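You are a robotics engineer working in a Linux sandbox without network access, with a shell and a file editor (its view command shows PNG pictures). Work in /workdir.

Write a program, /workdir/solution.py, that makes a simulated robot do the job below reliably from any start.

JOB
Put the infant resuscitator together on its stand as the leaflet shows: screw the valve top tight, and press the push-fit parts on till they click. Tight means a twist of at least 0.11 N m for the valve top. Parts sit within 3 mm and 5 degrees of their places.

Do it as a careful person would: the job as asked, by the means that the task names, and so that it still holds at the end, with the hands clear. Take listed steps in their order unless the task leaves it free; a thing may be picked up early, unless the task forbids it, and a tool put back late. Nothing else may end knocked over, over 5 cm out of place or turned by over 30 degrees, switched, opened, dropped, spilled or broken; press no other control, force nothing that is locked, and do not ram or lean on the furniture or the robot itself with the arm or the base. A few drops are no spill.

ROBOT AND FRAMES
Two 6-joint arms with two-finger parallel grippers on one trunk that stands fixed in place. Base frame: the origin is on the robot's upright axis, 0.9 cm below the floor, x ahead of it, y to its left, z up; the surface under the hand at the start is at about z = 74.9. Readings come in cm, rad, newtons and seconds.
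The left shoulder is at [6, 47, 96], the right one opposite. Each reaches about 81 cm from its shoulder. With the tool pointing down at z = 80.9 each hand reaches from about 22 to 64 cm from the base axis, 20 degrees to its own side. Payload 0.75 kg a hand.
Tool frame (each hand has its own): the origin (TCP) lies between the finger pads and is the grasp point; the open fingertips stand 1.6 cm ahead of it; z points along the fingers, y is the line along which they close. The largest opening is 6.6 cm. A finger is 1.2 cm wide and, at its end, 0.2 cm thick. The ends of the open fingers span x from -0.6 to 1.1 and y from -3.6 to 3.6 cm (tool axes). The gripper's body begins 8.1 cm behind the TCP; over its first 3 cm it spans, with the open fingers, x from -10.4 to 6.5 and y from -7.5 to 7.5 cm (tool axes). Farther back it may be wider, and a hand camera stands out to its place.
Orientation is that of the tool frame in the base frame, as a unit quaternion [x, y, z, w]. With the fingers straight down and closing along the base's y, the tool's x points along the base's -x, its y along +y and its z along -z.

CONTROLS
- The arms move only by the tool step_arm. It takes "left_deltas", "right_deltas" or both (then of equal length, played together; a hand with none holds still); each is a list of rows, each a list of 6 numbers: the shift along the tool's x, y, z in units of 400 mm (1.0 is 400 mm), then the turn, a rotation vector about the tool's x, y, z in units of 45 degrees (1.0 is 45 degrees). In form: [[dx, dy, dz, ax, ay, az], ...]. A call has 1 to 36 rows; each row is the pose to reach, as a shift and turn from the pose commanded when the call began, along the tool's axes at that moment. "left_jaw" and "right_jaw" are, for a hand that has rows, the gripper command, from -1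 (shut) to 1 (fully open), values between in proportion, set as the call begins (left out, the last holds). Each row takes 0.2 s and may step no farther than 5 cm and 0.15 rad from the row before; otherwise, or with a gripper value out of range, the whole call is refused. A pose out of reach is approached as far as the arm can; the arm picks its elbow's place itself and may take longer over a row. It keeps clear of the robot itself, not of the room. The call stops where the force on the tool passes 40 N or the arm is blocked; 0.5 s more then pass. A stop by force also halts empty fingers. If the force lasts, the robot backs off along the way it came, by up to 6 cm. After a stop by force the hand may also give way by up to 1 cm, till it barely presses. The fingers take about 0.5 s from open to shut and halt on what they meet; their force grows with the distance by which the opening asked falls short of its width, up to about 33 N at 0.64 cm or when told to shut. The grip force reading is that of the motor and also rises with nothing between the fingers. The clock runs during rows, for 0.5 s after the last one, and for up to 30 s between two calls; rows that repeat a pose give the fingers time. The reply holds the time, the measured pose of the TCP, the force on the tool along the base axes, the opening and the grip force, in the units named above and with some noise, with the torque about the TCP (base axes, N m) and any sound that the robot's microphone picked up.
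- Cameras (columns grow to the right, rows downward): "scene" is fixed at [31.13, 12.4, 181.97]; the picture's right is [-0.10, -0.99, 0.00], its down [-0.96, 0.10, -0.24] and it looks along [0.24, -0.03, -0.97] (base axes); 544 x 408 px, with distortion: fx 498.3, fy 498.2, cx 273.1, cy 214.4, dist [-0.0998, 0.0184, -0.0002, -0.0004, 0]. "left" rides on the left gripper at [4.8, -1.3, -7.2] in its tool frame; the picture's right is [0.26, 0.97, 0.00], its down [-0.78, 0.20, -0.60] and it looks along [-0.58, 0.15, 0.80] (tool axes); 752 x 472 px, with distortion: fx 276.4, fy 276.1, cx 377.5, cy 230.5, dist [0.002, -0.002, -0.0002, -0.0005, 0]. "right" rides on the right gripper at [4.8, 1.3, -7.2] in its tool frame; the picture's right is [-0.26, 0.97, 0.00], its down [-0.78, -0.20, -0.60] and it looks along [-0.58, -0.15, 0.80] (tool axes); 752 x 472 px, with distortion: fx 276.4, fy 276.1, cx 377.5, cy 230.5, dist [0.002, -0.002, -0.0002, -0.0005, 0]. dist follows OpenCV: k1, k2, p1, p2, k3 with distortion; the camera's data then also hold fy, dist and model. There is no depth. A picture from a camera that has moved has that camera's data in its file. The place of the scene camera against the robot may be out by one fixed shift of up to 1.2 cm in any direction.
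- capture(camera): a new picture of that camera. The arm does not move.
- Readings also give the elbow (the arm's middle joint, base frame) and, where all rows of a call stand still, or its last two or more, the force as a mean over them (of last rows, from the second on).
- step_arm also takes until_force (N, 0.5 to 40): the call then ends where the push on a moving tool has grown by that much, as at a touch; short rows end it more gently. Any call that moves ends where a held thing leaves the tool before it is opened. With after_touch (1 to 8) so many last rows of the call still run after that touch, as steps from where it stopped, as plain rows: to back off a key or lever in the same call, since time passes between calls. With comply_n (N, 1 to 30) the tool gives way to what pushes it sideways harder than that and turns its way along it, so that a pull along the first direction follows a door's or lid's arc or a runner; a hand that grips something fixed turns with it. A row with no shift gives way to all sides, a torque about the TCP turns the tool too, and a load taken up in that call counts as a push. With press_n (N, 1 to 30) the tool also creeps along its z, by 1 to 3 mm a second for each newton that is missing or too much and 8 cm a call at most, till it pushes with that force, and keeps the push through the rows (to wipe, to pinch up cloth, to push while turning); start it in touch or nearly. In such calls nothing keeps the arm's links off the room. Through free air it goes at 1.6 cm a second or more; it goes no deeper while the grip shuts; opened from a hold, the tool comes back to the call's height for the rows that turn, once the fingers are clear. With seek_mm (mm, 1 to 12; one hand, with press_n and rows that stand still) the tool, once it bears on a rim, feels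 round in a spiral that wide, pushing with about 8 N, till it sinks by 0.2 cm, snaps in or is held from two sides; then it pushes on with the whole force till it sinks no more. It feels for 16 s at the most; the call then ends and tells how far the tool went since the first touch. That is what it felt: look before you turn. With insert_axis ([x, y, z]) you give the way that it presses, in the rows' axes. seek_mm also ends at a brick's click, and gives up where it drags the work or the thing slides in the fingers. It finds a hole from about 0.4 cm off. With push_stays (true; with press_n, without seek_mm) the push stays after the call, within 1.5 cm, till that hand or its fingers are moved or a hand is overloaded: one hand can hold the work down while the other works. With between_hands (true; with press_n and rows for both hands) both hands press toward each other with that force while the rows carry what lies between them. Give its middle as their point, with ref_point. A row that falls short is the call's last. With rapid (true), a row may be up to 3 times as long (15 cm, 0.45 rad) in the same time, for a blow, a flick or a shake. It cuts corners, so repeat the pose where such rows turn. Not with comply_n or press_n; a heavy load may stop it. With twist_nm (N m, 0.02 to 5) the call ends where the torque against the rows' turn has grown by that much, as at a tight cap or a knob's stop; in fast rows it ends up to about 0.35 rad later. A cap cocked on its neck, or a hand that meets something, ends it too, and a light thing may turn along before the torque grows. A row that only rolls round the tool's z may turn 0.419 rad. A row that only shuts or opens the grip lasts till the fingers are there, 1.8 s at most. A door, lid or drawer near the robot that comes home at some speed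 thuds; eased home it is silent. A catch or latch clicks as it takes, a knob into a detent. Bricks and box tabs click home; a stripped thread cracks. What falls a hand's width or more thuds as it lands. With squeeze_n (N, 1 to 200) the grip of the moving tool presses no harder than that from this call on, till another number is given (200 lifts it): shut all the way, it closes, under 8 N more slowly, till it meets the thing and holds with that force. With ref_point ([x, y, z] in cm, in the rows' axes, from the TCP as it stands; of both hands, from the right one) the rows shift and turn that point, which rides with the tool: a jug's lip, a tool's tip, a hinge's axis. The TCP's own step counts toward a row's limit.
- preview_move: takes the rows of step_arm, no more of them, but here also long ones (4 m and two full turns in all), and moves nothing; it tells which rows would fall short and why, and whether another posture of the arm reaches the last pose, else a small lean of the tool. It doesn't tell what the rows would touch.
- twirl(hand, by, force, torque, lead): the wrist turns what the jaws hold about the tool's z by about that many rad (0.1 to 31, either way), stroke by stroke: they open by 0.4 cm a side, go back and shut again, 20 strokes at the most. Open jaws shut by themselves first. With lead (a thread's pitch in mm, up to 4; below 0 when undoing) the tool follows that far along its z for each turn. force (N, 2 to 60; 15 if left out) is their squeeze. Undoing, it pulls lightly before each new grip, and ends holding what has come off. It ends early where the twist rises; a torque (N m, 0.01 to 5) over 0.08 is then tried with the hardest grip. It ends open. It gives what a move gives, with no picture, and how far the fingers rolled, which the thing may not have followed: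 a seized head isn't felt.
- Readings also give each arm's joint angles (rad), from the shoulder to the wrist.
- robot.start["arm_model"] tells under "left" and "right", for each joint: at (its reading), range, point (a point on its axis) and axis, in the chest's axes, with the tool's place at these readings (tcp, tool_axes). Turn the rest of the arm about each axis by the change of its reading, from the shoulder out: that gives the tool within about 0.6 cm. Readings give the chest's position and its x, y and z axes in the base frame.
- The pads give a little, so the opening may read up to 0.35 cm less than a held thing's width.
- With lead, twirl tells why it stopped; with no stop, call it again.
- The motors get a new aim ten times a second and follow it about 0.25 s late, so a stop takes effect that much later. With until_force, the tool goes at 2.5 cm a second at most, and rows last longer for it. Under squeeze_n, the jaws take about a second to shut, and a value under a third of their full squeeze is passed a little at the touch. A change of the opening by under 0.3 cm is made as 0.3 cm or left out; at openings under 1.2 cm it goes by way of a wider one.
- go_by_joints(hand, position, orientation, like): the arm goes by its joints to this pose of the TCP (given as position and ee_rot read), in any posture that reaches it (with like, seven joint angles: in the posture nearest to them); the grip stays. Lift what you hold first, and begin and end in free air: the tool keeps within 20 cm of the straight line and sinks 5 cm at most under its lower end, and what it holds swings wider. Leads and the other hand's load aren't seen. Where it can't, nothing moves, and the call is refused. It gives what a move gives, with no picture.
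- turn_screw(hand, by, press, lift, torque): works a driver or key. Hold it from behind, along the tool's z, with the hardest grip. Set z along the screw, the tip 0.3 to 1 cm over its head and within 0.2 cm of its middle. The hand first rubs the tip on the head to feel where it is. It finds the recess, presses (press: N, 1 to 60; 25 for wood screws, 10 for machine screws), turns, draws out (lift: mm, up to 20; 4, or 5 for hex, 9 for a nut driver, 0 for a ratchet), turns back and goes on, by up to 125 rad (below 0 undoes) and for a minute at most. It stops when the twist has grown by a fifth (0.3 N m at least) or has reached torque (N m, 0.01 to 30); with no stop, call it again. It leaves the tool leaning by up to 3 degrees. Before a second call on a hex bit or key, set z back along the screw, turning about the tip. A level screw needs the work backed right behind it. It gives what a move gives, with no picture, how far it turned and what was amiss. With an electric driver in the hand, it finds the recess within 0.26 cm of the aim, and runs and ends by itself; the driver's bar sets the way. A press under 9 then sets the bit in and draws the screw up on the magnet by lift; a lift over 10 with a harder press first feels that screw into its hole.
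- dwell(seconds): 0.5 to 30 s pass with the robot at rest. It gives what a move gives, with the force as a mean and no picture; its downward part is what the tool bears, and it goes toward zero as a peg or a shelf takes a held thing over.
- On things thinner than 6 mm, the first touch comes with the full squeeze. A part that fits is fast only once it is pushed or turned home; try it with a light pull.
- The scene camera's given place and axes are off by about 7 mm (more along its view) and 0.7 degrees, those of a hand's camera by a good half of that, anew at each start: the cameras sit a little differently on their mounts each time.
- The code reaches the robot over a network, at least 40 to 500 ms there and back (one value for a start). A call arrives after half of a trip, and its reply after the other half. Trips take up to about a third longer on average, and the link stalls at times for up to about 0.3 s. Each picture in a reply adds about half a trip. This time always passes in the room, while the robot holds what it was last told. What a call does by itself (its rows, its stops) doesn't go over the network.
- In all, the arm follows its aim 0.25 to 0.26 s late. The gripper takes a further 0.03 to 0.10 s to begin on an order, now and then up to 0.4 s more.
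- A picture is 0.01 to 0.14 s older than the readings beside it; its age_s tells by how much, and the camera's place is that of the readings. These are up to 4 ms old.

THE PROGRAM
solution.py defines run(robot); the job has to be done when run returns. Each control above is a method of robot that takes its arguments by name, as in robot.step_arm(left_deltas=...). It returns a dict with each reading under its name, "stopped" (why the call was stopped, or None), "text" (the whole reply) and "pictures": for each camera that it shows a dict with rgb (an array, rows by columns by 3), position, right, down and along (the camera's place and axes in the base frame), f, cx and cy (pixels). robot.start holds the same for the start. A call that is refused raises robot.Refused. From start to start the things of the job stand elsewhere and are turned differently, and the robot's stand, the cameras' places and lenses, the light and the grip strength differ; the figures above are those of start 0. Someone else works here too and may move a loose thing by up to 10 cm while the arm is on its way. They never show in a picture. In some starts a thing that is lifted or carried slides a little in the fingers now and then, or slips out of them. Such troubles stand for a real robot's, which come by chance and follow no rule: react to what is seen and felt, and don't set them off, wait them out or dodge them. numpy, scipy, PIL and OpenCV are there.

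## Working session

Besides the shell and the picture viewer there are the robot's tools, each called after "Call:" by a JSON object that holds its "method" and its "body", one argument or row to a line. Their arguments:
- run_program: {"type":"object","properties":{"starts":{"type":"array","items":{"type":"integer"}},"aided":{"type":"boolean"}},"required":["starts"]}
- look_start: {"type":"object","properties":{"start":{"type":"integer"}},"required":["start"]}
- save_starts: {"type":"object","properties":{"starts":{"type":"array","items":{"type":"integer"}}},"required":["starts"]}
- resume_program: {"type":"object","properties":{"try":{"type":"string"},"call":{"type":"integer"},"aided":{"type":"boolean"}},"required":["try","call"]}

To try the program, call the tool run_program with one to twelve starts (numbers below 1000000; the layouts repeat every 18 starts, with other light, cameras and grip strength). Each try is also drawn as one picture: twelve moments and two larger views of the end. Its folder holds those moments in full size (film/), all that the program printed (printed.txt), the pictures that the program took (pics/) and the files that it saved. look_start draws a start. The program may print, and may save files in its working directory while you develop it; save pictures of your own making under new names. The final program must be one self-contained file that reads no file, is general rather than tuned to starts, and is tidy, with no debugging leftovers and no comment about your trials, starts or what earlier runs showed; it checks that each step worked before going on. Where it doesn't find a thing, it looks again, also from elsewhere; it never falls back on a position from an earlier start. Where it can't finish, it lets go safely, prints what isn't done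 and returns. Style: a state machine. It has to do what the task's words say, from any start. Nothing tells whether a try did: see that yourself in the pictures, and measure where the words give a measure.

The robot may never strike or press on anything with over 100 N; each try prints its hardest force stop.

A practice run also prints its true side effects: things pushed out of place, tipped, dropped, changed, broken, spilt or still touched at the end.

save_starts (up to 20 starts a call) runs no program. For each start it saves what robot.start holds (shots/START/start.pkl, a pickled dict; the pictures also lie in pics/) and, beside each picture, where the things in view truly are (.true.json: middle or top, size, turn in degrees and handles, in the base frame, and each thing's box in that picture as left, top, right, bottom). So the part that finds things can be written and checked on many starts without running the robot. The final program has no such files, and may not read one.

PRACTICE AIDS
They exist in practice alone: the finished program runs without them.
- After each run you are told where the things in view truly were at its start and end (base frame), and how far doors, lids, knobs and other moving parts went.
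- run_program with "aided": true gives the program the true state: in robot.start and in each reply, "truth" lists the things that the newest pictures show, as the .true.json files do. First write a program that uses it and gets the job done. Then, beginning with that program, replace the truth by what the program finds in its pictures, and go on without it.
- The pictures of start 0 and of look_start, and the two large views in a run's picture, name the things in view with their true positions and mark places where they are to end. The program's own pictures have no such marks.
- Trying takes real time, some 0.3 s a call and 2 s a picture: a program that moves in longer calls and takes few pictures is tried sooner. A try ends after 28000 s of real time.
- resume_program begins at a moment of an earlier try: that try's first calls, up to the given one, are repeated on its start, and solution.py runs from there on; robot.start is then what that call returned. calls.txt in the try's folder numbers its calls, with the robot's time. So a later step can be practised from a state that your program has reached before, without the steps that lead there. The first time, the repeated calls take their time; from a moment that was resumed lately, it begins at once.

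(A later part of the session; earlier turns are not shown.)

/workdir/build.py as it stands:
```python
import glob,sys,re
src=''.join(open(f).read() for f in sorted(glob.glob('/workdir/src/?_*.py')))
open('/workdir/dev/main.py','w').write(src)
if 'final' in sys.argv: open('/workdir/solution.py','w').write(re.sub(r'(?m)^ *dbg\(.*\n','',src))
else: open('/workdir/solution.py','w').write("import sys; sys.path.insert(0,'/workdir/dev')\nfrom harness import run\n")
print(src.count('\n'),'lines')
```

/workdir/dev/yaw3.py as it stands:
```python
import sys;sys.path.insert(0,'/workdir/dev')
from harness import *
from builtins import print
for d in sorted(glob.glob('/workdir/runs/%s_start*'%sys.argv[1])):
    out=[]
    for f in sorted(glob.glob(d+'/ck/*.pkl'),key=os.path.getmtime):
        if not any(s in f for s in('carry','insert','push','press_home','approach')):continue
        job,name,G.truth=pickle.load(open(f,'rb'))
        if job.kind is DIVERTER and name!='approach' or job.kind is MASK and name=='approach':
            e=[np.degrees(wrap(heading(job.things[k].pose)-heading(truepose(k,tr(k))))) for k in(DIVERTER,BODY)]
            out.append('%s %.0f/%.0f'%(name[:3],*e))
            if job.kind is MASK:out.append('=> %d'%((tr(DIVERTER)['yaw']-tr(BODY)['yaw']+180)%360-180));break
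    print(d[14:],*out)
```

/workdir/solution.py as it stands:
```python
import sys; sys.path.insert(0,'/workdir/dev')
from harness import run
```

Call:
{"method": "run_program", "body": {
  "starts": [205,206,211,143,144,145,146,147,149,150,151,153],
  "aided": true
}}

```text
start 205: the program ran to its end; ended at 1741 s after 803 calls; force stops 0; side effects: none; picture: runs/038_start205/film.png
truly, at the start (base frame, cm): resuscitator stand middle [50.8, 3.3, 75.0], turned -25.0 degrees; intake housing middle [39.9, 26.8, 77.0], turned -101.0 degrees; intake disc middle [28.9, 25.4, 73.8], turned -40.0 degrees; lip valve middle [57.4, -25.8, 75.2], turned 6.0 degrees; membrane ring middle [50.9, -35.2, 74.5], turned -76.0 degrees; resuscitator bag middle [39.0, 35.9, 77.1], turned 145.0 degrees; valve body middle [50.3, 26.6, 76.0], turned -13.0 degrees; valve top middle [49.2, -28.2, 76.5], turned -76.0 degrees; exhaust diverter middle [55.6, -19.3, 74.8], turned -122.0 degrees; face mask middle [43.0, -34.1, 75.2], turned 20.0 degrees; pressure limiter middle [66.2, -21.3, 74.2], turned 113.0 degrees; bag parts tray middle [43.5, 28.6, 73.9], turned -79.0 degrees; valve parts tray middle [54.6, -26.9, 73.9], turned -76.0 degrees
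truly, at the end (base frame, cm): resuscitator stand middle [41.7, -4.6, 75.0], turned -31.0 degrees; resuscitator bag middle [41.7, -4.6, 84.5], turned 95.0 degrees; valve body middle [40.7, -6.3, 91.8], turned -120.0 degrees; valve top middle [41.7, -4.6, 95.3], turned -53.0 degrees; exhaust diverter middle [42.0, -4.1, 95.1], turned -120.0 degrees; face mask middle [41.7, -4.6, 97.9], turned -40.0 degrees; pressure limiter middle [39.2, -9.0, 93.8], turned -174.0 degrees; bag parts tray middle [43.5, 28.6, 73.9], turned -79.0 degrees; valve parts tray middle [54.6, -26.9, 73.9], turned -76.0 degrees
The resuscitator is put together.

start 206: the program ran to its end; ended at 1485 s after 755 calls; force stops 0; side effects: none; picture: runs/038_start206/film.png
truly, at the start (base frame, cm): resuscitator stand middle [50.4, 1.2, 76.8], turned 68.0 degrees; intake housing middle [37.2, 42.6, 78.0], turned 44.0 degrees; intake disc middle [61.8, 20.8, 75.6], turned 177.0 degrees; lip valve middle [41.1, -14.7, 76.2], turned -4.0 degrees; membrane ring middle [43.3, -38.1, 76.3], turned -175.0 degrees; resuscitator bag middle [45.4, 31.5, 78.9], turned -9.0 degrees; valve body middle [51.5, 24.6, 77.8], turned -98.0 degrees; valve top middle [44.3, -31.7, 78.3], turned -82.0 degrees; exhaust diverter middle [51.3, -22.4, 76.6], turned 162.0 degrees; face mask middle [55.3, -40.4, 77.8], turned -123.0 degrees; pressure limiter middle [44.6, -21.6, 76.8], turned 145.0 degrees; bag parts tray middle [48.3, 30.6, 75.7], turned -98.0 degrees; valve parts tray middle [49.8, -30.9, 75.7], turned -82.0 degrees
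truly, at the end (base frame, cm): resuscitator stand middle [40.3, 3.9, 76.8], turned 67.0 degrees; lip valve middle [40.2, 3.8, 96.3], turned -54.0 degrees; resuscitator bag middle [40.3, 3.8, 86.3], turned 128.0 degrees; valve body middle [39.5, 2.0, 93.6], turned -113.0 degrees; valve top middle [40.3, 3.8, 97.1], turned -132.0 degrees; exhaust diverter middle [40.5, 4.3, 96.9], turned -114.0 degrees; face mask middle [40.3, 3.8, 99.7], turned -140.0 degrees; pressure limiter middle [38.3, -0.8, 95.6], turned -109.0 degrees; bag parts tray middle [48.3, 30.6, 75.7], turned -98.0 degrees; valve parts tray middle [49.8, -30.9, 75.7], turned -82.0 degrees; theatre towel middle [65.0, -59.9, 77.2], its own corners [[62.9, -61.9, 75.0], [59.3, -70.5, 78.2], [68.1, -67.0, 78.8], [69.4, -52.4, 75.0]], 19% lying open
The resuscitator is put together.

start 211: the program ran to its end; ended at 1811 s after 939 calls; force stops 0; side effects: none; picture: runs/038_start211/film.png
truly, at the start (base frame, cm): resuscitator stand middle [57.3, -2.2, 75.0], turned -50.0 degrees; intake housing middle [48.6, 29.6, 77.0], turned 83.0 degrees; intake disc middle [66.4, 23.6, 73.8], turned -14.0 degrees; lip valve middle [56.8, -20.3, 74.5], turned 113.0 degrees; membrane ring middle [53.7, -39.0, 74.6], turned 156.0 degrees; resuscitator bag middle [58.4, 34.0, 77.1], turned 125.0 degrees; valve body middle [49.1, 16.4, 76.0], turned -39.0 degrees; valve top middle [45.5, -33.2, 76.5], turned -96.0 degrees; exhaust diverter middle [58.9, -29.1, 74.9], turned 87.0 degrees; face mask middle [55.2, -48.0, 75.2], turned -144.0 degrees; pressure limiter middle [51.3, -25.3, 75.1], turned -124.0 degrees; valve parts tray middle [51.0, -33.7, 73.9], turned -96.0 degrees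; bag parts tray middle [53.2, 25.8, 73.9], turned -77.0 degrees
truly, at the end (base frame, cm): resuscitator stand middle [45.6, -8.3, 75.0], turned -49.0 degrees; intake housing middle [45.6, -8.3, 77.5], turned -13.0 degrees; resuscitator bag middle [45.6, -8.3, 84.5], turned 144.0 degrees; valve body middle [44.1, -9.7, 91.8], turned -138.0 degrees; valve top middle [45.6, -8.3, 95.3], turned 9.0 degrees; exhaust diverter middle [46.0, -7.9, 95.1], turned -135.0 degrees; face mask middle [45.6, -8.3, 98.0], turned -91.0 degrees; pressure limiter middle [41.9, -11.7, 93.8], turned -92.0 degrees; valve parts tray middle [51.0, -33.7, 73.9], turned -96.0 degrees; bag parts tray middle [53.2, 25.8, 73.9], turned -77.0 degrees
The resuscitator is put together.

start 143: the program ran to its end; ended at 1664 s after 823 calls; force stops 0; side effects: none; picture: runs/038_start143/film.png
truly, at the start (base frame, cm): resuscitator stand middle [57.4, -11.7, 75.0], turned -92.0 degrees; intake housing middle [46.4, 19.2, 77.0], turned -8.0 degrees; intake disc middle [47.1, 30.8, 74.6], turned 102.0 degrees; lip valve middle [52.9, -44.1, 74.5], turned -44.0 degrees; membrane ring middle [55.8, -33.9, 73.7], turned -116.0 degrees; resuscitator bag middle [58.4, 30.4, 77.1], turned -98.0 degrees; valve body middle [56.8, 17.1, 76.0], turned 93.0 degrees; valve top middle [34.3, -31.1, 76.5], turned -97.0 degrees; exhaust diverter middle [40.3, -24.1, 74.8], turned 81.0 degrees; face mask middle [41.5, -37.4, 76.0], turned -45.0 degrees; pressure limiter middle [39.8, -30.2, 75.0], turned 20.0 degrees; valve parts tray middle [39.7, -31.8, 73.9], turned -97.0 degrees; bag parts tray middle [54.6, 24.0, 73.9], turned -103.0 degrees
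truly, at the end (base frame, cm): resuscitator stand middle [38.9, -3.3, 75.0], turned -82.0 degrees; resuscitator bag middle [38.9, -3.3, 84.5], turned 106.0 degrees; valve top middle [38.9, -3.3, 95.3], turned 177.0 degrees; exhaust diverter middle [38.9, -2.7, 95.1], turned -87.0 degrees; face mask middle [38.9, -3.3, 97.9], turned -101.0 degrees; valve parts tray middle [39.7, -31.8, 73.9], turned -97.0 degrees; theatre towel middle [50.8, -70.9, 75.4], its own corners [[48.3, -72.3, 73.3], [42.8, -79.9, 76.4], [52.2, -78.6, 77.0], [56.8, -64.6, 73.3]], 19% lying open; bag parts tray middle [54.6, 24.0, 73.9], turned -103.0 degrees
The resuscitator is put together.

start 144: the program ran to its end; ended at 1808 s after 828 calls; force stops 0; side effects: none; picture: runs/038_start144/film.png
truly, at the start (base frame, cm): resuscitator stand middle [56.5, 13.4, 76.7], turned 157.0 degrees; intake housing middle [38.7, 34.9, 78.7], turned -80.0 degrees; intake disc middle [60.5, 39.0, 75.5], turned 126.0 degrees; lip valve middle [39.9, -12.5, 76.2], turned -172.0 degrees; membrane ring middle [47.8, -31.4, 76.2], turned -90.0 degrees; resuscitator bag middle [37.9, 45.5, 78.8], turned 86.0 degrees; valve body middle [47.6, 38.5, 77.7], turned 79.0 degrees; valve top middle [46.7, -25.3, 78.2], turned 77.0 degrees; exhaust diverter middle [58.2, -21.0, 76.5], turned 48.0 degrees; face mask middle [58.2, -31.5, 77.7], turned 135.0 degrees; pressure limiter middle [45.7, -8.0, 75.9], turned 83.0 degrees; bag parts tray middle [43.1, 41.3, 75.6], turned -80.0 degrees; valve parts tray middle [53.3, -24.2, 75.6], turned -90.0 degrees
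truly, at the end (base frame, cm): resuscitator stand middle [40.9, 4.7, 76.7], turned 155.0 degrees; intake housing middle [40.8, 4.6, 79.2], turned -28.0 degrees; resuscitator bag middle [40.8, 4.6, 86.2], turned 158.0 degrees; valve body middle [40.1, 2.8, 93.5], turned -113.0 degrees; valve top middle [40.8, 4.6, 97.0], turned 150.0 degrees; exhaust diverter middle [41.1, 5.2, 96.8], turned -113.0 degrees; face mask middle [40.8, 4.6, 99.6], turned -140.0 degrees; pressure limiter middle [38.9, 0.0, 95.5], turned -127.0 degrees; bag parts tray middle [43.1, 41.3, 75.6], turned -80.0 degrees; valve parts tray middle [53.3, -24.2, 75.6], turned -90.0 degrees
pick: the valve top is no longer where it was
The resuscitator is put together.

start 145: the program ran to its end; ended at 2291 s after 936 calls; force stops 0; side effects: none; picture: runs/038_start145/film.png
truly, at the start (base frame, cm): resuscitator stand middle [40.6, -13.4, 75.9], turned -179.0 degrees; intake housing middle [56.3, 30.0, 77.1], turned 6.0 degrees; intake disc middle [38.0, 28.2, 74.7], turned 171.0 degrees; lip valve middle [31.2, -27.8, 75.3], turned 14.0 degrees; membrane ring middle [30.1, -33.9, 74.6], turned -45.0 degrees; resuscitator bag middle [56.2, 17.0, 78.0], turned 171.0 degrees; valve body middle [48.4, 12.8, 76.9], turned 106.0 degrees; valve top middle [38.5, -42.7, 77.4], turned 137.0 degrees; exhaust diverter middle [47.2, -36.1, 75.7], turned -142.0 degrees; face mask middle [46.9, -55.2, 76.9], turned 92.0 degrees; pressure limiter middle [39.7, -49.1, 75.9], turned 27.0 degrees; valve parts tray middle [41.9, -44.3, 74.8], turned -101.0 degrees; bag parts tray middle [50.1, 11.3, 74.8], turned -85.0 degrees; resuscitator leaflet middle [71.6, -37.2,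 87.3], turned -91.0 degrees
truly, at the end (base frame, cm): resuscitator stand middle [33.1, -9.9, 75.9], turned -174.0 degrees; intake housing middle [33.1, -9.9, 78.4], turned 37.0 degrees; resuscitator bag middle [33.1, -9.9, 85.4], turned 155.0 degrees; valve body middle [33.2, -11.9, 92.7], turned -86.0 degrees; valve top middle [33.1, -9.9, 96.2], turned -173.0 degrees; exhaust diverter middle [33.0, -9.3, 96.0], turned -87.0 degrees; face mask middle [33.1, -9.9, 98.8], turned 163.0 degrees; pressure limiter middle [33.4, -14.9, 94.7], turned -112.0 degrees; valve parts tray middle [41.9, -44.3, 74.8], turned -101.0 degrees; resuscitator leaflet middle [71.6, -37.2, 87.3], turned -91.0 degrees
calibrate: the stand is no longer where it was
The resuscitator is put together.

start 146: the program ran to its end; ended at 1891 s after 791 calls; force stops 0; side effects: none; picture: runs/038_start146/film.png
truly, at the start (base frame, cm): resuscitator stand middle [53.7, -9.6, 76.8], turned 77.0 degrees; intake housing middle [45.1, 15.9, 78.8], turned -129.0 degrees; intake disc middle [46.1, 22.7, 76.4], turned 18.0 degrees; lip valve middle [34.8, -27.3, 76.2], turned 145.0 degrees; membrane ring middle [43.0, -56.8, 75.5], turned 124.0 degrees; resuscitator bag middle [61.7, 24.9, 79.0], turned 163.0 degrees; valve body middle [59.9, 9.9, 77.8], turned 34.0 degrees; valve top middle [38.2, -38.3, 78.3], turned -176.0 degrees; exhaust diverter middle [44.5, -43.4, 76.6], turned 95.0 degrees; face mask middle [28.4, -43.2, 77.0], turned 71.0 degrees; pressure limiter middle [39.4, -50.7, 76.8], turned -73.0 degrees; valve parts tray middle [41.3, -42.4, 75.7], turned -99.0 degrees; bag parts tray middle [53.0, 19.5, 75.7], turned -106.0 degrees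; resuscitator leaflet middle [67.0, -44.3, 88.2], turned -102.0 degrees
truly, at the end (base frame, cm): resuscitator stand middle [37.8, -3.9, 76.8], turned 82.0 degrees; intake housing middle [37.8, -3.9, 79.3], turned -149.0 degrees; resuscitator bag middle [37.8, -3.9, 86.3], turned 93.0 degrees; valve body middle [37.6, -5.9, 93.6], turned -97.0 degrees; valve top middle [37.8, -3.9, 97.1], turned -46.0 degrees; exhaust diverter middle [37.9, -3.3, 96.9], turned -99.0 degrees; face mask middle [37.8, -3.9, 99.7], turned -12.0 degrees; pressure limiter middle [37.2, -8.8, 95.6], turned -121.0 degrees; valve parts tray middle [41.3, -42.4, 75.7], turned -99.0 degrees; resuscitator leaflet middle [67.0, -44.3, 88.2], turned -102.0 degrees; theatre towel middle [47.4, -75.2, 77.2], its own corners [[44.9, -76.7, 75.0], [39.6, -84.3, 78.2], [49.0, -82.9, 78.8], [53.4, -68.8, 75.0]], 19% lying open; bag parts tray middle [53.0, 19.5, 75.7], turned -106.0 degrees
The resuscitator is put together.

start 147: the program ran to its end; ended at 1830 s after 842 calls; force stops 0; side effects: none; picture: runs/038_start147/film.png
truly, at the start (base frame, cm): resuscitator stand middle [52.8, -0.8, 74.8], turned 103.0 degrees; intake housing middle [44.5, 35.5, 76.8], turned -169.0 degrees; intake disc middle [48.6, 21.0, 74.4], turned -110.0 degrees; membrane ring middle [37.5, -42.6, 74.4], turned 87.0 degrees; resuscitator bag middle [52.4, 33.9, 76.9], turned -173.0 degrees; valve body middle [58.7, 18.0, 75.0], turned 107.0 degrees; valve top middle [37.7, -29.1, 76.3], turned 175.0 degrees; exhaust diverter middle [44.8, -27.8, 74.7], turned -99.0 degrees; face mask middle [36.5, -35.9, 75.8], turned 159.0 degrees; pressure limiter middle [53.1, -20.2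, 74.1], turned -39.0 degrees; valve parts tray middle [40.5, -33.2, 73.7], turned -99.0 degrees; bag parts tray middle [48.8, 27.3, 73.7], turned -108.0 degrees; resuscitator leaflet middle [71.6, -25.0, 86.3], turned -100.0 degrees
truly, at the end (base frame, cm): resuscitator stand middle [38.4, -2.8, 74.8], turned 104.0 degrees; intake housing middle [38.4, -2.8, 77.3], turned 153.0 degrees; resuscitator bag middle [38.4, -2.8, 84.3], turned 110.0 degrees; valve body middle [38.9, -4.8, 91.6], turned -74.0 degrees; valve top middle [38.4, -2.8, 95.1], turned -73.0 degrees; exhaust diverter middle [38.2, -2.3, 94.9], turned -73.0 degrees; face mask middle [38.4, -2.8, 97.8], turned 99.0 degrees; pressure limiter middle [39.8, -7.6, 93.6], turned -115.0 degrees; valve parts tray middle [40.5, -33.2, 73.7], turned -99.0 degrees; bag parts tray middle [48.8, 27.3, 73.7], turned -108.0 degrees; theatre towel middle [54.5, -65.9, 75.2], its own corners [[52.1, -67.6, 73.1], [47.3, -75.6, 76.2], [56.6, -73.4, 76.8], [59.9, -59.1, 73.1]], 19% lying open
The resuscitator is put together.

start 149: the program ran to its end; ended at 1759 s after 763 calls; force stops 0; side effects: none; picture: runs/038_start149/film.png
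truly, at the start (base frame, cm): resuscitator stand middle [50.6, -10.1, 74.8], turned 47.0 degrees; intake housing middle [60.4, 25.3, 76.0], turned 1.0 degrees; intake disc middle [43.6, 20.9, 74.4], turned 97.0 degrees; lip valve middle [52.7, -41.4, 74.3], turned 66.0 degrees; membrane ring middle [26.8, -31.9, 73.6], turned 39.0 degrees; resuscitator bag middle [50.8, 24.4, 80.3], turned -80.0 degrees; valve body middle [55.9, 15.2, 75.8], turned -8.0 degrees; valve top middle [38.4, -24.4, 76.3], turned 109.0 degrees; exhaust diverter middle [44.6, -31.5, 74.7], turned -128.0 degrees; face mask middle [44.0, -50.2, 75.0], turned -117.0 degrees; pressure limiter middle [51.2, -33.6, 74.9], turned -38.0 degrees; valve parts tray middle [41.8, -33.5, 73.7], turned -103.0 degrees; bag parts tray middle [46.6, 19.1, 73.7], turned -80.0 degrees
truly, at the end (base frame, cm): resuscitator stand middle [36.0, -5.0, 74.8], turned 52.0 degrees; lip valve middle [35.9, -5.0, 94.3], turned 135.0 degrees; resuscitator bag middle [36.0, -5.1, 84.3], turned -110.0 degrees; valve body middle [34.7, -6.6, 91.6], turned -129.0 degrees; valve top middle [36.0, -5.1, 95.1], turned 131.0 degrees; face mask middle [36.0, -5.1, 97.8], turned -144.0 degrees; pressure limiter middle [32.9, -9.0, 93.6], turned -141.0 degrees; valve parts tray middle [41.8, -33.5, 73.7], turned -103.0 degrees; theatre towel middle [53.8, -68.5, 75.2], its own corners [[51.5, -70.3, 73.1], [47.0, -78.4, 76.2], [56.2, -76.0, 76.8], [59.1, -61.6, 73.1]], 19% lying open; bag parts tray middle [46.6, 19.1, 73.7], turned -80.0 degrees
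The resuscitator is put together.

start 150: the program ran to its end; ended at 1764 s after 860 calls; force stops 0; side effects: none; picture: runs/038_start150/film.png
truly, at the start (base frame, cm): resuscitator stand middle [58.3, -12.0, 76.6], turned -53.0 degrees; intake housing middle [53.8, 22.5, 78.6], turned 177.0 degrees; intake disc middle [55.1, 30.0, 76.2], turned -144.0 degrees; lip valve middle [56.6, -31.4, 76.0], turned 40.0 degrees; membrane ring middle [36.1, -39.2, 76.1], turned -24.0 degrees; resuscitator bag middle [71.5, 28.1, 78.7], turned 76.0 degrees; valve body middle [65.9, 18.7, 77.6], turned 86.0 degrees; valve top middle [36.7, -33.5, 78.1], turned -109.0 degrees; exhaust diverter middle [40.7, -26.6, 76.4], turned -33.0 degrees; face mask middle [43.8, -39.3, 77.6], turned 10.0 degrees; pressure limiter middle [50.7, -50.3, 75.8], turned -145.0 degrees; valve parts tray middle [41.8, -35.3, 75.5], turned -109.0 degrees
truly, at the end (base frame, cm): resuscitator stand middle [42.3, -7.3, 76.6], turned -47.0 degrees; intake housing middle [42.3, -7.3, 79.1], turned 112.0 degrees; resuscitator bag middle [42.3, -7.3, 86.1], turned 167.0 degrees; valve body middle [40.9, -8.8, 93.4], turned -134.0 degrees; valve top middle [42.3, -7.4, 96.9], turned -175.0 degrees; exhaust diverter middle [42.7, -6.9, 96.6], turned -134.0 degrees; face mask middle [42.3, -7.4, 99.5], turned -28.0 degrees; pressure limiter middle [38.8, -10.9, 95.4], turned 154.0 degrees; valve parts tray middle [41.8, -35.3, 75.5], turned -109.0 degrees; theatre towel middle [54.3, -67.3, 77.0], its own corners [[51.8, -68.7, 74.8], [46.4, -76.3, 78.0], [55.8, -75.0, 78.5], [60.3, -60.9, 74.8]], 19% lying open
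The resuscitator is put together.

start 151: the program ran to its end; ended at 1665 s after 891 calls; force stops 0; side effects: none; picture: runs/038_start151/film.png
truly, at the start (base frame, cm): resuscitator stand middle [50.8, 3.3, 75.0], turned -25.0 degrees; intake housing middle [39.9, 26.8, 77.0], turned -101.0 degrees; intake disc middle [28.9, 25.4, 73.8], turned -40.0 degrees; lip valve middle [57.4, -25.7, 75.2], turned 6.0 degrees; membrane ring middle [51.0, -35.2, 74.5], turned -76.0 degrees; resuscitator bag middle [39.0, 35.9, 77.1], turned 145.0 degrees; valve body middle [50.3, 26.6, 76.0], turned -13.0 degrees; valve top middle [49.2, -28.2, 76.5], turned -76.0 degrees; exhaust diverter middle [55.6, -19.3, 74.8], turned -122.0 degrees; face mask middle [43.0, -34.1, 75.2], turned 20.0 degrees; pressure limiter middle [66.2, -21.3, 74.2], turned 113.0 degrees; bag parts tray middle [43.5, 28.7, 73.9], turned -79.0 degrees; valve parts tray middle [54.6, -26.8, 73.9], turned -76.0 degrees; resuscitator leaflet middle [76.8, -7.5, 86.4], turned -79.0 degrees
truly, at the end (base frame, cm): resuscitator stand middle [38.1, 2.5, 75.0], turned -27.0 degrees; intake housing middle [38.1, 2.4, 77.5], turned 143.0 degrees; resuscitator bag middle [38.1, 2.4, 84.5], turned 82.0 degrees; valve body middle [37.2, 0.6, 91.8], turned -116.0 degrees; valve top middle [38.1, 2.4, 95.3], turned 13.0 degrees; exhaust diverter middle [38.3, 2.9, 95.1], turned -116.0 degrees; face mask middle [38.1, 2.4, 97.9], turned -31.0 degrees; pressure limiter middle [35.9, -2.1, 93.8], turned -90.0 degrees; bag parts tray middle [43.5, 28.7, 73.9], turned -79.0 degrees; valve parts tray middle [54.6, -26.8, 73.9], turned -76.0 degrees
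The resuscitator is put together.

start 153: the program ran to its end; ended at 2035 s after 872 calls; force stops 0; side effects: none; picture: runs/038_start153/film.png
truly, at the start (base frame, cm): resuscitator stand middle [47.0, -3.9, 75.3], turned -5.0 degrees; intake housing middle [32.3, 28.0, 77.3], turned 20.0 degrees; intake disc middle [47.9, 33.0, 74.9], turned -79.0 degrees; lip valve middle [22.9, -12.2, 74.7], turned -11.0 degrees; membrane ring middle [29.7, -33.5, 74.8], turned 8.0 degrees; resuscitator bag middle [63.8, 14.5, 76.6], turned 156.0 degrees; valve body middle [43.6, 23.0, 76.3], turned -87.0 degrees; valve top middle [30.1, -21.9, 76.8], turned 12.0 degrees; exhaust diverter middle [38.9, -20.2, 75.1], turned -14.0 degrees; face mask middle [38.6, -41.8, 75.5], turned -29.0 degrees; pressure limiter middle [44.9, -34.9, 74.5], turned 136.0 degrees; valve parts tray middle [33.2, -26.9, 74.2], turned -100.0 degrees; bag parts tray middle [42.6, 28.9, 74.2], turned -114.0 degrees; resuscitator leaflet middle [67.1, -25.9, 86.8], turned -96.0 degrees
truly, at the end (base frame, cm): resuscitator stand middle [36.0, 1.8, 75.3], turned -11.0 degrees; intake housing middle [35.9, 1.8, 77.8], turned -112.0 degrees; resuscitator bag middle [35.9, 1.8, 84.8], turned -138.0 degrees; valve body middle [35.6, -0.2, 92.1], turned -99.0 degrees; valve top middle [35.9, 1.8, 95.6], turned -76.0 degrees; exhaust diverter middle [36.0, 2.4, 95.4], turned -98.0 degrees; face mask middle [35.9, 1.8, 98.2], turned -76.0 degrees; pressure limiter middle [35.2, -3.1, 94.1], turned -83.0 degrees; theatre towel middle [45.0, -60.2, 75.7], its own corners [[42.6, -61.9, 73.5], [37.8, -69.9, 76.7], [47.1, -67.8, 77.3], [50.5, -53.5, 73.5]], 19% lying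 open; bag parts tray middle [42.6, 28.9, 74.2], turned -114.0 degrees; valve parts tray middle [33.2, -26.9, 74.2], turned -100.0 degrees; resuscitator leaflet middle [67.1, -25.9, 86.8], turned -96.0 degrees
pull_stand: the stand is no longer where it was
The resuscitator is put together.
```

```bash
cd /workdir; for d in runs/038*; do echo "== $d"; grep -E "dbg askew" $d/log.txt | cut -c1-170; grep "dbg spout" $d/log.txt | awk '{printf "%s:%s ",$1,$4}'; echo; grep "CHECK exhaust" $d/log.txt | cut -c1-170; done
```

```text
== runs/038_start143
805    dbg askew 8.33 valve body [39.4, -5.3, 91.8] yaw -75 tilt 0 stand [38.9, -3.3, 75.0] yaw -82 tilt 0
822    dbg askew -2.6 valve body [39.1, -5.3, 91.8] yaw -85 tilt 0 stand [38.9, -3.3, 75.0] yaw -82 tilt 0
638:0.0 641:0.0 654:-1.0 662:1.0 670:2.0 688:0.0 
670    dbg CHECK exhaust diverter True False [ 0.01 -0.03  0.14] 0.21 -0.54 exhaust diverter [38.8, -2.7, 95.2] yaw -79 tilt 0
688    dbg CHECK exhaust diverter True True [-0.02  0.01  0.02] 0.36 -1.87 exhaust diverter [38.8, -2.7, 95.1] yaw -79 tilt 0
== runs/038_start144
826    dbg askew 1.52 valve body [40.1, 2.8, 93.5] yaw -113 tilt 0 stand [40.9, 4.7, 76.7] yaw 155 tilt 0
602:0.0 605:0.0 616:0.0 623:0.0 631:-5.0 651:7.0 654:0.0 665:0.0 675:0.0 683:0.0 699:0.0 
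631    dbg CHECK exhaust diverter True False [ 0.03 -0.06  0.12] 0.41 -7.22 exhaust diverter [41.1, 5.2, 96.9] yaw -114 tilt 0
683    dbg CHECK exhaust diverter True False [0.03 0.02 0.12] 0.4 -0.44 exhaust diverter [41.1, 5.2, 96.9] yaw -113 tilt 0
699    dbg CHECK exhaust diverter True True [0.03 0.08 0.03] 2.36 -0.54 exhaust diverter [41.1, 5.2, 96.8] yaw -113 tilt 0
== runs/038_start145
917    dbg askew -3.9 valve body [33.1, -11.9, 92.7] yaw -88 tilt 0 stand [33.1, -9.9, 75.9] yaw -174 tilt 0
935    dbg askew -1.31 valve body [33.2, -11.9, 92.7] yaw -86 tilt 0 stand [33.1, -9.9, 75.9] yaw -174 tilt 0
706:0.0 709:0.0 720:0.0 729:0.0 737:0.0 756:0.0 
737    dbg CHECK exhaust diverter True False [-0.02 -0.    0.12] 0.55 -1.38 exhaust diverter [33.1, -9.3, 96.1] yaw -89 tilt 0
756    dbg CHECK exhaust diverter True True [-0.    0.01 -0.03] 0.81 -1.95 exhaust diverter [33.1, -9.3, 96.0] yaw -89 tilt 0
== runs/038_start146
777    dbg askew 3.92 valve body [37.6, -5.9, 93.6] yaw -94 tilt 0 stand [37.8, -3.9, 76.8] yaw 82 tilt 0
790    dbg askew 0.63 valve body [37.6, -5.9, 93.6] yaw -97 tilt 0 stand [37.8, -3.9, 76.8] yaw 82 tilt 0
601:0.0 604:0.0 616:0.0 623:0.0 631:0.0 653:1.0 
631    dbg CHECK exhaust diverter True False [-0.05 -0.01  0.13] 0.92 -0.83 exhaust diverter [37.9, -3.4, 97.0] yaw -99 tilt 0
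653    dbg CHECK exhaust diverter True True [ 0.01 -0.02 -0.02] 0.21 -1.02 exhaust diverter [37.9, -3.3, 96.9] yaw -99 tilt 0
== runs/038_start147
841    dbg askew 2.66 valve body [38.9, -4.8, 91.6] yaw -74 tilt 0 stand [38.4, -2.8, 74.8] yaw 104 tilt 0
616:-1.0 619:0.0 650:0.0 657:0.0 665:0.0 683:0.0 
665    dbg CHECK exhaust diverter True False [0.03 0.01 0.11] 0.31 0.64 exhaust diverter [38.2, -2.1, 95.0] yaw -75 tilt 0
683    dbg CHECK exhaust diverter True True [ 0.01  0.01 -0.07] 1.22 -0.02 exhaust diverter [38.3, -2.2, 94.9] yaw -75 tilt 0
== runs/038_start149
762    dbg askew -1.3 valve body [34.7, -6.6, 91.6] yaw -129 tilt 0 stand [36.0, -5.0, 74.8] yaw 52 tilt 0
577:0.0 580:0.0 595:0.0 601:0.0 609:0.0 627:0.0 
609    dbg CHECK exhaust diverter True False [-0.   -0.04  0.11] 0.56 -0.14 exhaust diverter [36.3, -4.6, 95.0] yaw -127 tilt 0
627    dbg CHECK exhaust diverter True True [ 0.05 -0.03 -0.07] 0.75 -0.72 exhaust diverter [36.3, -4.5, 94.9] yaw -127 tilt 0
== runs/038_start150
859    dbg askew 2.38 valve body [40.9, -8.8, 93.4] yaw -134 tilt 0 stand [42.3, -7.3, 76.6] yaw -47 tilt 0
684:0.0 687:0.0 703:0.0 712:1.0 720:0.0 737:1.0 
720    dbg CHECK exhaust diverter True False [-0.01  0.    0.13] 0.52 0.44 exhaust diverter [42.6, -6.9, 96.8] yaw -134 tilt 0
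737    dbg CHECK exhaust diverter True True [-0.02 -0.02 -0.04] 1.19 -0.8 exhaust diverter [42.7, -6.9, 96.6] yaw -134 tilt 0
== runs/038_start151
890    dbg askew 0.14 valve body [37.2, 0.6, 91.8] yaw -116 tilt 0 stand [38.1, 2.5, 75.0] yaw -27 tilt 0
695:0.0 698:0.0 707:0.0 713:0.0 721:3.0 743:0.0 
721    dbg CHECK exhaust diverter True False [-0.02 -0.04  0.12] 0.26 2.25 exhaust diverter [38.3, 3.0, 95.2] yaw -116 tilt 0
743    dbg CHECK exhaust diverter True True [ 0.04 -0.02 -0.08] 0.39 -0.15 exhaust diverter [38.3, 3.0, 95.1] yaw -116 tilt 0
== runs/038_start153
871    dbg askew 2.61 valve body [35.6, -0.2, 92.1] yaw -99 tilt 0 stand [36.0, 1.8, 75.3] yaw -11 tilt 0
676:0.0 679:0.0 696:0.0 705:0.0 713:0.0 731:0.0 
713    dbg CHECK exhaust diverter True False [-0.03  0.    0.14] 0.3 0.66 exhaust diverter [36.1, 2.4, 95.5] yaw -99 tilt 0
731    dbg CHECK exhaust diverter True True [-0.02 -0.02  0.03] 0.59 0.64 exhaust diverter [36.1, 2.4, 95.4] yaw -99 tilt 0
== runs/038_start205
802    dbg askew 1.86 valve body [40.7, -6.3, 91.8] yaw -120 tilt 0 stand [41.7, -4.6, 75.0] yaw -31 tilt 0
602:1.0 605:1.0 616:0.0 626:0.0 634:0.0 654:0.0 
634    dbg CHECK exhaust diverter True False [-0.02 -0.02  0.11] 0.97 -0.35 exhaust diverter [42.0, -4.0, 95.2] yaw -120 tilt 0
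654    dbg CHECK exhaust diverter True True [-0.03  0.    0.05] 0.33 -1.74 exhaust diverter [42.0, -4.0, 95.1] yaw -120 tilt 0
== runs/038_start206
753    dbg askew -0.4 valve body [39.5, 2.0, 93.6] yaw -113 tilt 0 stand [40.3, 3.9, 76.8] yaw 67 tilt 0
568:0.0 571:0.0 584:0.0 591:1.0 599:1.0 619:0.0 
599    dbg CHECK exhaust diverter True False [ 0.01 -0.01  0.12] 0.64 -0.32 exhaust diverter [40.5, 4.4, 97.0] yaw -113 tilt 0
619    dbg CHECK exhaust diverter True True [-0.01 -0.03  0.  ] 0.36 -1.31 exhaust diverter [40.5, 4.4, 96.9] yaw -113 tilt 0
== runs/038_start211
938    dbg askew 1.38 valve body [44.1, -9.7, 91.8] yaw -138 tilt 0 stand [45.6, -8.3, 75.0] yaw -49 tilt 0
728:0.0 731:0.0 750:0.0 761:0.0 769:0.0 790:1.0 
769    dbg CHECK exhaust diverter True False [0.05 0.   0.13] 0.61 2.82 exhaust diverter [46.0, -7.8, 95.2] yaw -134 tilt 0
790    dbg CHECK exhaust diverter True True [ 0.03 -0.04 -0.07] 0.56 2.72 exhaust diverter [46.0, -7.8, 95.1] yaw -135 tilt 0
```

```bash
cd /workdir/dev; timeout 500 python yaw3.py 038; cd ..; grep -h "PRINT" runs/03[2358]*/log.txt | cut -d' ' -f3- | cut -c1-110 | sort | uniq -c | sort -rn
```

```text
     44 The resuscitator is put together.
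      7 check: the pressure limiter did not stay on
      4 pick: the valve top cannot be taken where it is
      4 mend: the bag is no longer where it was
      3 pick: the valve body is no longer where it was
      2 pull_stand: the stand is no longer where it was
      2 pick: the valve top is no longer where it was
      2 pick: the fingers have no good hold on the face mask
      2 calibrate: the stand is no longer where it was
      2 approach: the right arm was stopped: out of reach
      2 align: the stand is no longer where it was
      1 pick: the right arm was stopped: stopped in row 10 (right hand): the held thing left the tool; the commanded p
      1 pick: the left arm was stopped: stopped in row 11 (left hand): the held thing left the tool; the commanded pos
      1 pick: the intake housing is no longer where it was
      1 pick: the intake disc is no longer where it was
      1 pick: the fingers have no good hold on the valve top
      1 pick: the face mask is no longer where it was
      1 pick: the exhaust diverter is no longer where it was
      1 align: the membrane ring has left the fingers
python3.13: can't open file '/workdir/dev/yaw3.py': [Errno 2] No such file or directory
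```

```bash
cd /workdir; ls dev src; cmp dev/final_v1.py runs/036_start200/solution.py; grep -n "out of reach" -B8 -A3 runs/03[235]*/log.txt | cut -c1-260 | head -60
```

```text
dev:
__pycache__
all.sh
ba.py
cfg.py
cfg0.py
cl.py
col.py
col2.py
dry.py
ed.py
final_v1.py
fing.pkl
fing.py
fing2.py
fing3.py
fing4.py
fitshape.py
fm.py
fric.py
ga.py
grips.py
harness.py
hb.py
hb2.py
hb3.py
kinfit.py
kinfit2.py
lag.py
lag2.py
lag3.py
lay
lib.py
lp.py
main.py
mask1.pkl
obs1.pkl
ortho.py
plot.py
q1.py
q10.py
q11.py
q12.py
q13.py
q14.py
q2.py
q3.py
q4.py
q7.py
q8.py
q9.py
rep.py
replay.py
ring.py
seen.py
shapefit.pkl
shapes0.py
show.py
sim.py
sp.py
spout.py
spout2.py
st.py
surv.py
t1.py
tab.py
tr.py
vis.py
yaw.py
yaw2.py

src:
a_geometry.py
b_parts.py
c_arm.py
d_estimate.py
e_vision.py
f_world.py
g_search.py
h_job.py
runs/033_start90/log.txt-846-777    see right valve top q 0.73 sh 0.48 d 17 moved [0.02 0.   0.  ] err [ 0.46 -0.08  0.27] tilt 0.8/0
runs/033_start90/log.txt-847-778    see left stand q 0.00 sh 0.18 d 33 moved [0. 0. 0.] err [0.54 0.06 0.16] tilt 0.4/0
runs/033_start90/log.txt-848-778    see left bag q 0.67 sh 0.34 d 27 moved [ 0.03 -0.    0.01] err [ 0.49 -0.01  0.32] tilt 0.5/0
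runs/033_start90/log.txt-849-778    see left valve body q 0.87 sh 0.18 d 16 moved [-0.01  0.05 -0.01] err [0.5  0.06 0.27] tilt 0.6/0
runs/033_start90/log.txt-850-778    see left lip valve q 0.97 sh 0.10 d 12 moved [ 0.02 -0.01 -0.  ] err [ 0.38 -0.06  0.28] tilt 0.9/0
runs/033_start90/log.txt-851-778    see left valve top q 0.61 sh 1.00 d 13 moved [-0.03 -0.01 -0.  ] err [ 0.45 -0.06  0.28] tilt 0.5/0
runs/033_start90/log.txt-852-778    dbg CHECK valve top True True [ 0.03 -0.05  0.  ] 0.66 -0.0 valve top [39.0, 2.8, 97.0] yaw 168 tilt 0
runs/033_start90/log.txt-853-778 STATE approach membrane ring t 1384 cpu 108
runs/033_start90/log.txt:854:781   !! ["right hand out of reach, approached as far as the arm can: row 23 (row 23: the arm can't take that pose from this posture; short by 1.2 cm and 0.052 rad)"]
runs/033_start90/log.txt:855:782 PRINT approach: the right arm was stopped: out of reach
runs/033_start90/log.txt-856-782 STATE recover membrane ring t 1406 cpu 108
runs/033_start90/log.txt-857-788    see left stand q 0.62 sh 0.64 d 34 moved [-0.01 -0.03 -0.  ] err [0.55 0.03 0.15] tilt 0.4/0
runs/033_start90/log.txt-858-789 STATE approach membrane ring t 1434 cpu 109
--
runs/033_start95/log.txt-285-199    see right stand q 0.73 sh 0.34 d 21 moved [ 0.   -0.    0.01] err [0.16 0.03 0.18] tilt 0.2/0
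runs/033_start95/log.txt-286-199    see right intake housing q 0.75 sh 0.71 d 20 moved [-0.   -0.01  0.01] err [0.21 0.   0.18] tilt 0.7/0
runs/033_start95/log.txt-287-199    see right intake disc q 0.79 sh 0.94 d 19 moved [0.04 0.   0.04] err [ 0.12 -0.11  0.21] tilt 0.5/0
runs/033_start95/log.txt-288-200    see left stand q 0.84 sh 0.28 d 20 moved [-0.01 -0.01 -0.  ] err [0.15 0.02 0.18] tilt 0.2/0
runs/033_start95/log.txt-289-200    see left intake housing q 0.77 sh 0.86 d 19 moved [ 0.01  0.02 -0.01] err [0.21 0.02 0.16] tilt 0.6/0
runs/033_start95/log.txt-290-200    see left intake disc q 0.73 sh 0.97 d 15 moved [ 0.02  0.02 -0.01] err [ 0.15 -0.07  0.2 ] tilt 0.7/0
runs/033_start95/log.txt-291-200    dbg CHECK intake disc True False [-0.03 -0.05  0.04] 0.2 0.0 intake disc [35.5, -4.8, 79.4] yaw 47 tilt 0
runs/033_start95/log.txt-292-200 STATE approach bag t 433 cpu 67
runs/033_start95/log.txt:293:201   !! ["right hand out of reach, approached as far as the arm can: row 23 (row 23: the arm can't take that pose from this posture; short by 0.6 cm and 0.017 rad)"]
runs/033_start95/log.txt:294:202 PRINT approach: the right arm was stopped: out of reach
runs/033_start95/log.txt-295-202 STATE recover bag t 441 cpu 67
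runs/033_start95/log.txt-296-210    see right stand q 0.71 sh 0.58 d 24 moved [0.01 0.   0.01] err [0.16 0.02 0.19] tilt 0.2/0
runs/033_start95/log.txt-297-211 STATE approach bag t 478 cpu 68
```

```bash
cd /workdir; for f in runs/03[2358]*/log.txt; do awk -v f=$f '/STATE/{on=($4=="membrane"); st=$3} on&&st=="pick"&&/ jaw /{g=$(NF-2)} on&&/dbg seen/{s=$0; sub(/.*seen/,"",s); n++} on&&st=="insert"&&/ line /{l=$NF} on&&/CHECK/{print substr(f,6,12), "gap",g,"lean",l,"n",n,s, $6}' $f; done
```

```text
032_start64/ gap 0.23 lean 27 n 1  [-0.07 -0.01  3.18] 1.22 True
032_start66/ gap 0.26 lean 39 n 1  [-0.08 -0.04  3.17] 1.7 True
032_start67/ gap 0.34 lean 20 n 1  [-0.04 -0.01  3.13] 0.32 True
032_start71/ gap 0.31 lean 18 n 1  [0.   0.03 3.15] 0.35 True
032_start72/ gap 0.27 lean 35 n 1  [ 0.06 -0.03  3.11] 1.52 True
032_start73/ gap 0.3 lean 15 n 1  [ 0.01 -0.02  3.06] 1.08 True
032_start74/ gap 0.33 lean 18 n 1  [-0.02 -0.01  3.17] 0.57 True
032_start75/ gap 0.3 lean 19 n 1  [0.03 0.   3.27] 0.64 True
032_start76/ gap 0.3 lean 25 n 1  [0.07 0.01 3.21] 1.06 True
032_start77/ gap 0.4 lean 17 n 1  [-0.07 -0.    3.2 ] 1.13 True
032_start79/ gap 0.25 lean 30 n 1  [ 0.01 -0.09  3.17] 0.82 True
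032_start88/ gap 0.31 lean 19 n 1  [0.03 0.02 3.11] 0.37 True
033_start102 gap 0.26 lean 26 n 1  [-0.03  0.02  3.2 ] 0.87 True
033_start80/ gap 0.35 lean 29 n 1  [-0.05  0.03  3.23] 0.3 True
033_start81/ gap 0.32 lean 24 n 1  [-0.06  0.01  3.14] 0.54 True
033_start82/ gap 0.34 lean 29 n 1  [-0.04  0.05  3.26] 0.69 True
033_start83/ gap 0.31 lean 19 n 1  [-0.   -0.05  3.09] 0.59 True
033_start85/ gap 0.31 lean 14 n 1  [0.09 0.02 3.14] 0.75 True
033_start86/ gap 0.36 lean 23 n 1  [ 0.04 -0.04  3.11] 0.3 True
033_start87/ gap 0.32 lean 19 n 1  [ 0.05 -0.04  3.18] 0.88 True
033_start89/ gap 0.3 lean 15 n 1  [-0.02 -0.03  3.21] 0.57 True
033_start90/ gap 0.24 lean 30 n 1  [ 0.05 -0.03  3.01] 1.2 True
033_start95/ gap 0.34 lean 19 n 1  [-0.06  0.03  3.14] 0.56 True
035_start100 gap 0.31 lean 24 n 1  [-0.04  0.03  3.16] 0.46 True
035_start101 gap 0.27 lean 14 n 1  [-0.05  0.06  3.13] 0.68 True
035_start105 gap 0.31 lean 19 n 1  [-0.05 -0.02  3.06] 0.73 True
035_start120 gap 0.34 lean 24 n 1  [-0.04  0.    3.16] 0.75 True
035_start91/ gap 0.32 lean 19 n 1  [-0.02  0.08  3.16] 0.74 True
035_start92/ gap 0.31 lean 18 n 1  [-0.    0.07  2.99] 0.93 True
035_start93/ gap 0.3 lean 17 n 2  [ 0.01 -0.02  3.19] 0.19 True
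035_start94/ gap 0.32 lean 24 n 1  [ 0.02 -0.02  3.13] 1.03 True
035_start96/ gap 0.32 lean 25 n 1  [ 0.09 -0.05  3.03] 1.03 True
035_start97/ gap 0.32 lean 23 n 1  [-0.05  0.04  3.15] 0.92 True
035_start98/ gap 0.29 lean 30 n 1  [ 0.01 -0.    3.09] 1.11 True
035_start99/ gap 0.35 lean 24 n 1  [-0.07 -0.05  3.17] 0.98 True
038_start143 gap 0.32 lean 19 n 1  [0.01 0.   3.17] 0.55 True
038_start144 gap 0.23 lean 44 n 1  [-0.06  0.06  3.25] 0.27 True
038_start145 gap 0.32 lean 18 n 1  [-0.07 -0.06  3.08] 1.2 True
038_start146 gap 0.3 lean 19 n 1  [-0.03 -0.03  3.2 ] 0.28 True
038_start147 gap 0.31 lean 19 n 1  [-0.01 -0.06  3.09] 0.69 True
038_start149 gap 0.31 lean 20 n 1  [ 0.02 -0.09  3.26] 0.75 True
038_start150 gap 0.32 lean 19 n 1  [0.01 0.   3.17] 0.27 True
038_start151 gap 0.33 lean 24 n 1  [-0.04  0.01  3.24] 0.09 True
038_start153 gap 0.26 lean 29 n 1  [ 0.02 -0.04  3.08] 0.57 True
038_start205 gap 0.34 lean 14 n 1  [0.01 0.03 3.16] 0.59 True
038_start206 gap 0.23 lean 29 n 1  [-0.04  0.08  3.01] 1.05 True
038_start211 gap 0.31 lean 18 n 1  [-0.02 -0.03  2.99] 0.59 True
```

```bash
cd /workdir; python build.py final; diff solution.py dev/final_v1.py | grep -c '^[<>]'; diff solution.py dev/final_v1.py | grep '^>' | cut -c1-130; python build.py; grep -n "getstate" dev/harness.py | cut -c1-80; grep -h "MOVED" runs/038*/log.txt | cut -c1-120 | grep -v stand; for s in 145 153; do grep -B7 -A6 "PRINT.*no longer" runs/038_start$s/log.txt | cut -c1-170; done; grep -n mind_spout dev/sim.py | cut -c1-50
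```

```text
2442 lines
64
>         self.gap, self.grip_force = link.reply[side + "_finger_gap"], 0.0
>         start = max((Outline(picture, kind, pose, screens, 4.0) for pose in turns),
>                     key=lambda turned: (turned.slide(1).max() - 0.2) * turned.weights.sum())
>         fits.append(snap(picture, kind, start.pose, expected, doubt, screens, (4.0, 2.5, 1.5, 1.0, 0.7)))
>         self.world, self.side = world, arm.side
>         return self.world.look(self.side)
>     def arrive(self, pose, point=TIP):
>         return abs(self.above(pose, point)) < 0.35
>             self.arm.set_jaw(min(self.arm.gap + 1.5, OPEN))
>         return any([self.sees(hand, self.part, *self.tower[-6:]) for hand in (self.hand.other, self.hand)])
>     def reach(self, hand, thing, held, q, opening):
>         if not hand.arrive(thing.pose @ held):
>         """Brings the part right over its seat; its turn is taken from the camera that sees it most nearly end on."""
>         if not kind.round:
>             self.part.loosen(0.3 * np.array(SLID) + np.r_[0, 0, 0, 0.1 * np.abs(self.part.pose_on(hand)[:3, 2])])
>             eyes = unit([self.world.cameras[each.side].pose_on(self.part)[:3, 3] for each in self.hands])
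>             self.sees(self.hands[np.abs(eyes[:, 1]).argmin()], self.part)
>         """Pushes the part as hard as it can be without sliding in the fingers; on the side arm only lightly."""
>         hand.press(self.goal(0), self.foot(), 5 if self.kind is LIMITER else 0.55 * hand.arm.grip_force)
>         askew = kind is DIVERTER and abs(heading(self.astray())) > 0.09 and self.may_try("turn", 2)
>         self.reach(hand, part, presses[best], q[best], opening)
2442 lines
9:Link.__getstate__=lambda s:{k:(v if k!='reply' else {a:b for a,b in v.items() 
11:Hand.__getstate__=lambda s:dict(s.__dict__,picture=None)
298   !! MOVED valve body [57.0, 17.2, 80.8] [54.5, 25.4, 76.0] 0
694   !! MOVED pressure limiter [39.7, -29.9, 75.1] [34.8, -33.4, 75.1] 90
83   !! MOVED resuscitator bag [37.9, 45.5, 78.8] [39.4, 45.3, 78.8] 90
330   !! MOVED valve top [46.7, -25.3, 78.2] [53.0, -24.4, 78.2] 0
580   !! MOVED exhaust diverter [58.0, -20.9, 81.3] [50.1, -27.2, 76.5] 0
314   !! MOVED valve body [48.4, 12.7, 82.1] [55.0, 32.5, 76.1] 0
269   !! MOVED valve body [58.7, 18.1, 79.9] [48.1, 26.0, 75.8] 0
348   !! MOVED valve body [66.0, 18.9, 82.4] [56.7, 46.6, 76.8] 0
829   !! MOVED pressure limiter [66.1, -21.1, 78.9] [53.4, -27.0, 75.0] 90
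733   !! MOVED pressure limiter [65.9, -21.5, 78.6] [51.6, -27.5, 75.0] 90
30 STATE calibrate intake housing t 77 cpu 39
33    see left lip valve q 0.90 sh 1.00 d 30 moved [ 0.   -0.01 -0.09] err [-0.08  0.13 -0.6 ] tilt 0.0/0
33    see left stand q 0.68 sh 0.95 d 26 moved [-0.   -0.07  0.1 ] err [-0.    0.01 -0.57] tilt 0.1/0
35   !! MOVED resuscitator stand [40.6, -13.4, 75.9] [48.4, -19.4, 75.9] 0
35    see left stand q 0.00 sh 0.91 d 23 moved [0. 0. 0.] err [-7.8   6.01 -0.57] tilt 0.1/0
37    see left lip valve q 0.92 sh 0.69 d 28 moved [-0. -0.  0.] err [-0.07  0.09 -0.51] tilt 0.0/0
37    see left stand q 0.01 sh 0.85 d 20 moved [0. 0. 0.] err [-7.8   6.01 -0.57] tilt 0.1/0
39 PRINT calibrate: the stand is no longer where it was
39 STATE recover intake housing t 148 cpu 40
43    see right stand q 0.02 sh 0.92 d 24 moved [0. 0. 0.] err [-7.8   6.01 -0.57] tilt 0.1/0
43    see right stand q 0.11 sh 0.92 d 29 moved [0. 0. 0.] err [-7.8   6.01 -0.57] tilt 0.1/0
67    dbg guess socket 0.88 [ 48.33 -19.32  75.91] 0.0
67    found socket [ 48.33 -19.32  75.91] tilt 0
67    see right socket q 0.96 sh 0.19 d 43 moved [0. 0. 0.] tilt 0.0
42    see right stand q 0.59 sh 0.95 d 24 moved [0.   0.01 0.  ] err [ 0.52 -0.33 -0.  ] tilt 0.0/0
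44    see right stand q 0.67 sh 0.92 d 20 moved [ 0.02  0.01 -0.  ] err [ 0.55 -0.32 -0.01] tilt 0.1/0
46 STATE choose_spot intake housing t 165 cpu 43
46    dbg [47.55 -4.22] [38.55 -4.22] 60.69 53.76 138.64 2.84
46 STATE pull_stand intake housing t 165 cpu 43
49   !! MOVED resuscitator stand [47.0, -3.9, 75.3] [47.3, 3.9, 75.3] 0
49    see right stand q 0.07 sh 0.86 d 15 moved [0. 0. 0.] err [ 0.25 -8.12 -0.01] tilt 0.1/0
49 PRINT pull_stand: the stand is no longer where it was
49 STATE recover intake housing t 176 cpu 44
56   !! MOVED resuscitator stand [47.3, 3.9, 75.3] [47.3, 4.9, 75.3] 0
56    see left stand q 0.00 sh 0.88 d 23 moved [0. 0. 0.] err [ 0.25 -9.12 -0.01] tilt 0.1/0
56    see left stand q 0.06 sh 0.85 d 26 moved [0. 0. 0.] err [ 0.25 -9.12 -0.01] tilt 0.1/0
81    dbg guess socket 0.76 [47.88  4.58 75.88] 0.0
81    found socket [47.88  4.58 75.88] tilt 0
45:World.measure=measure;World.measure_above=World
```

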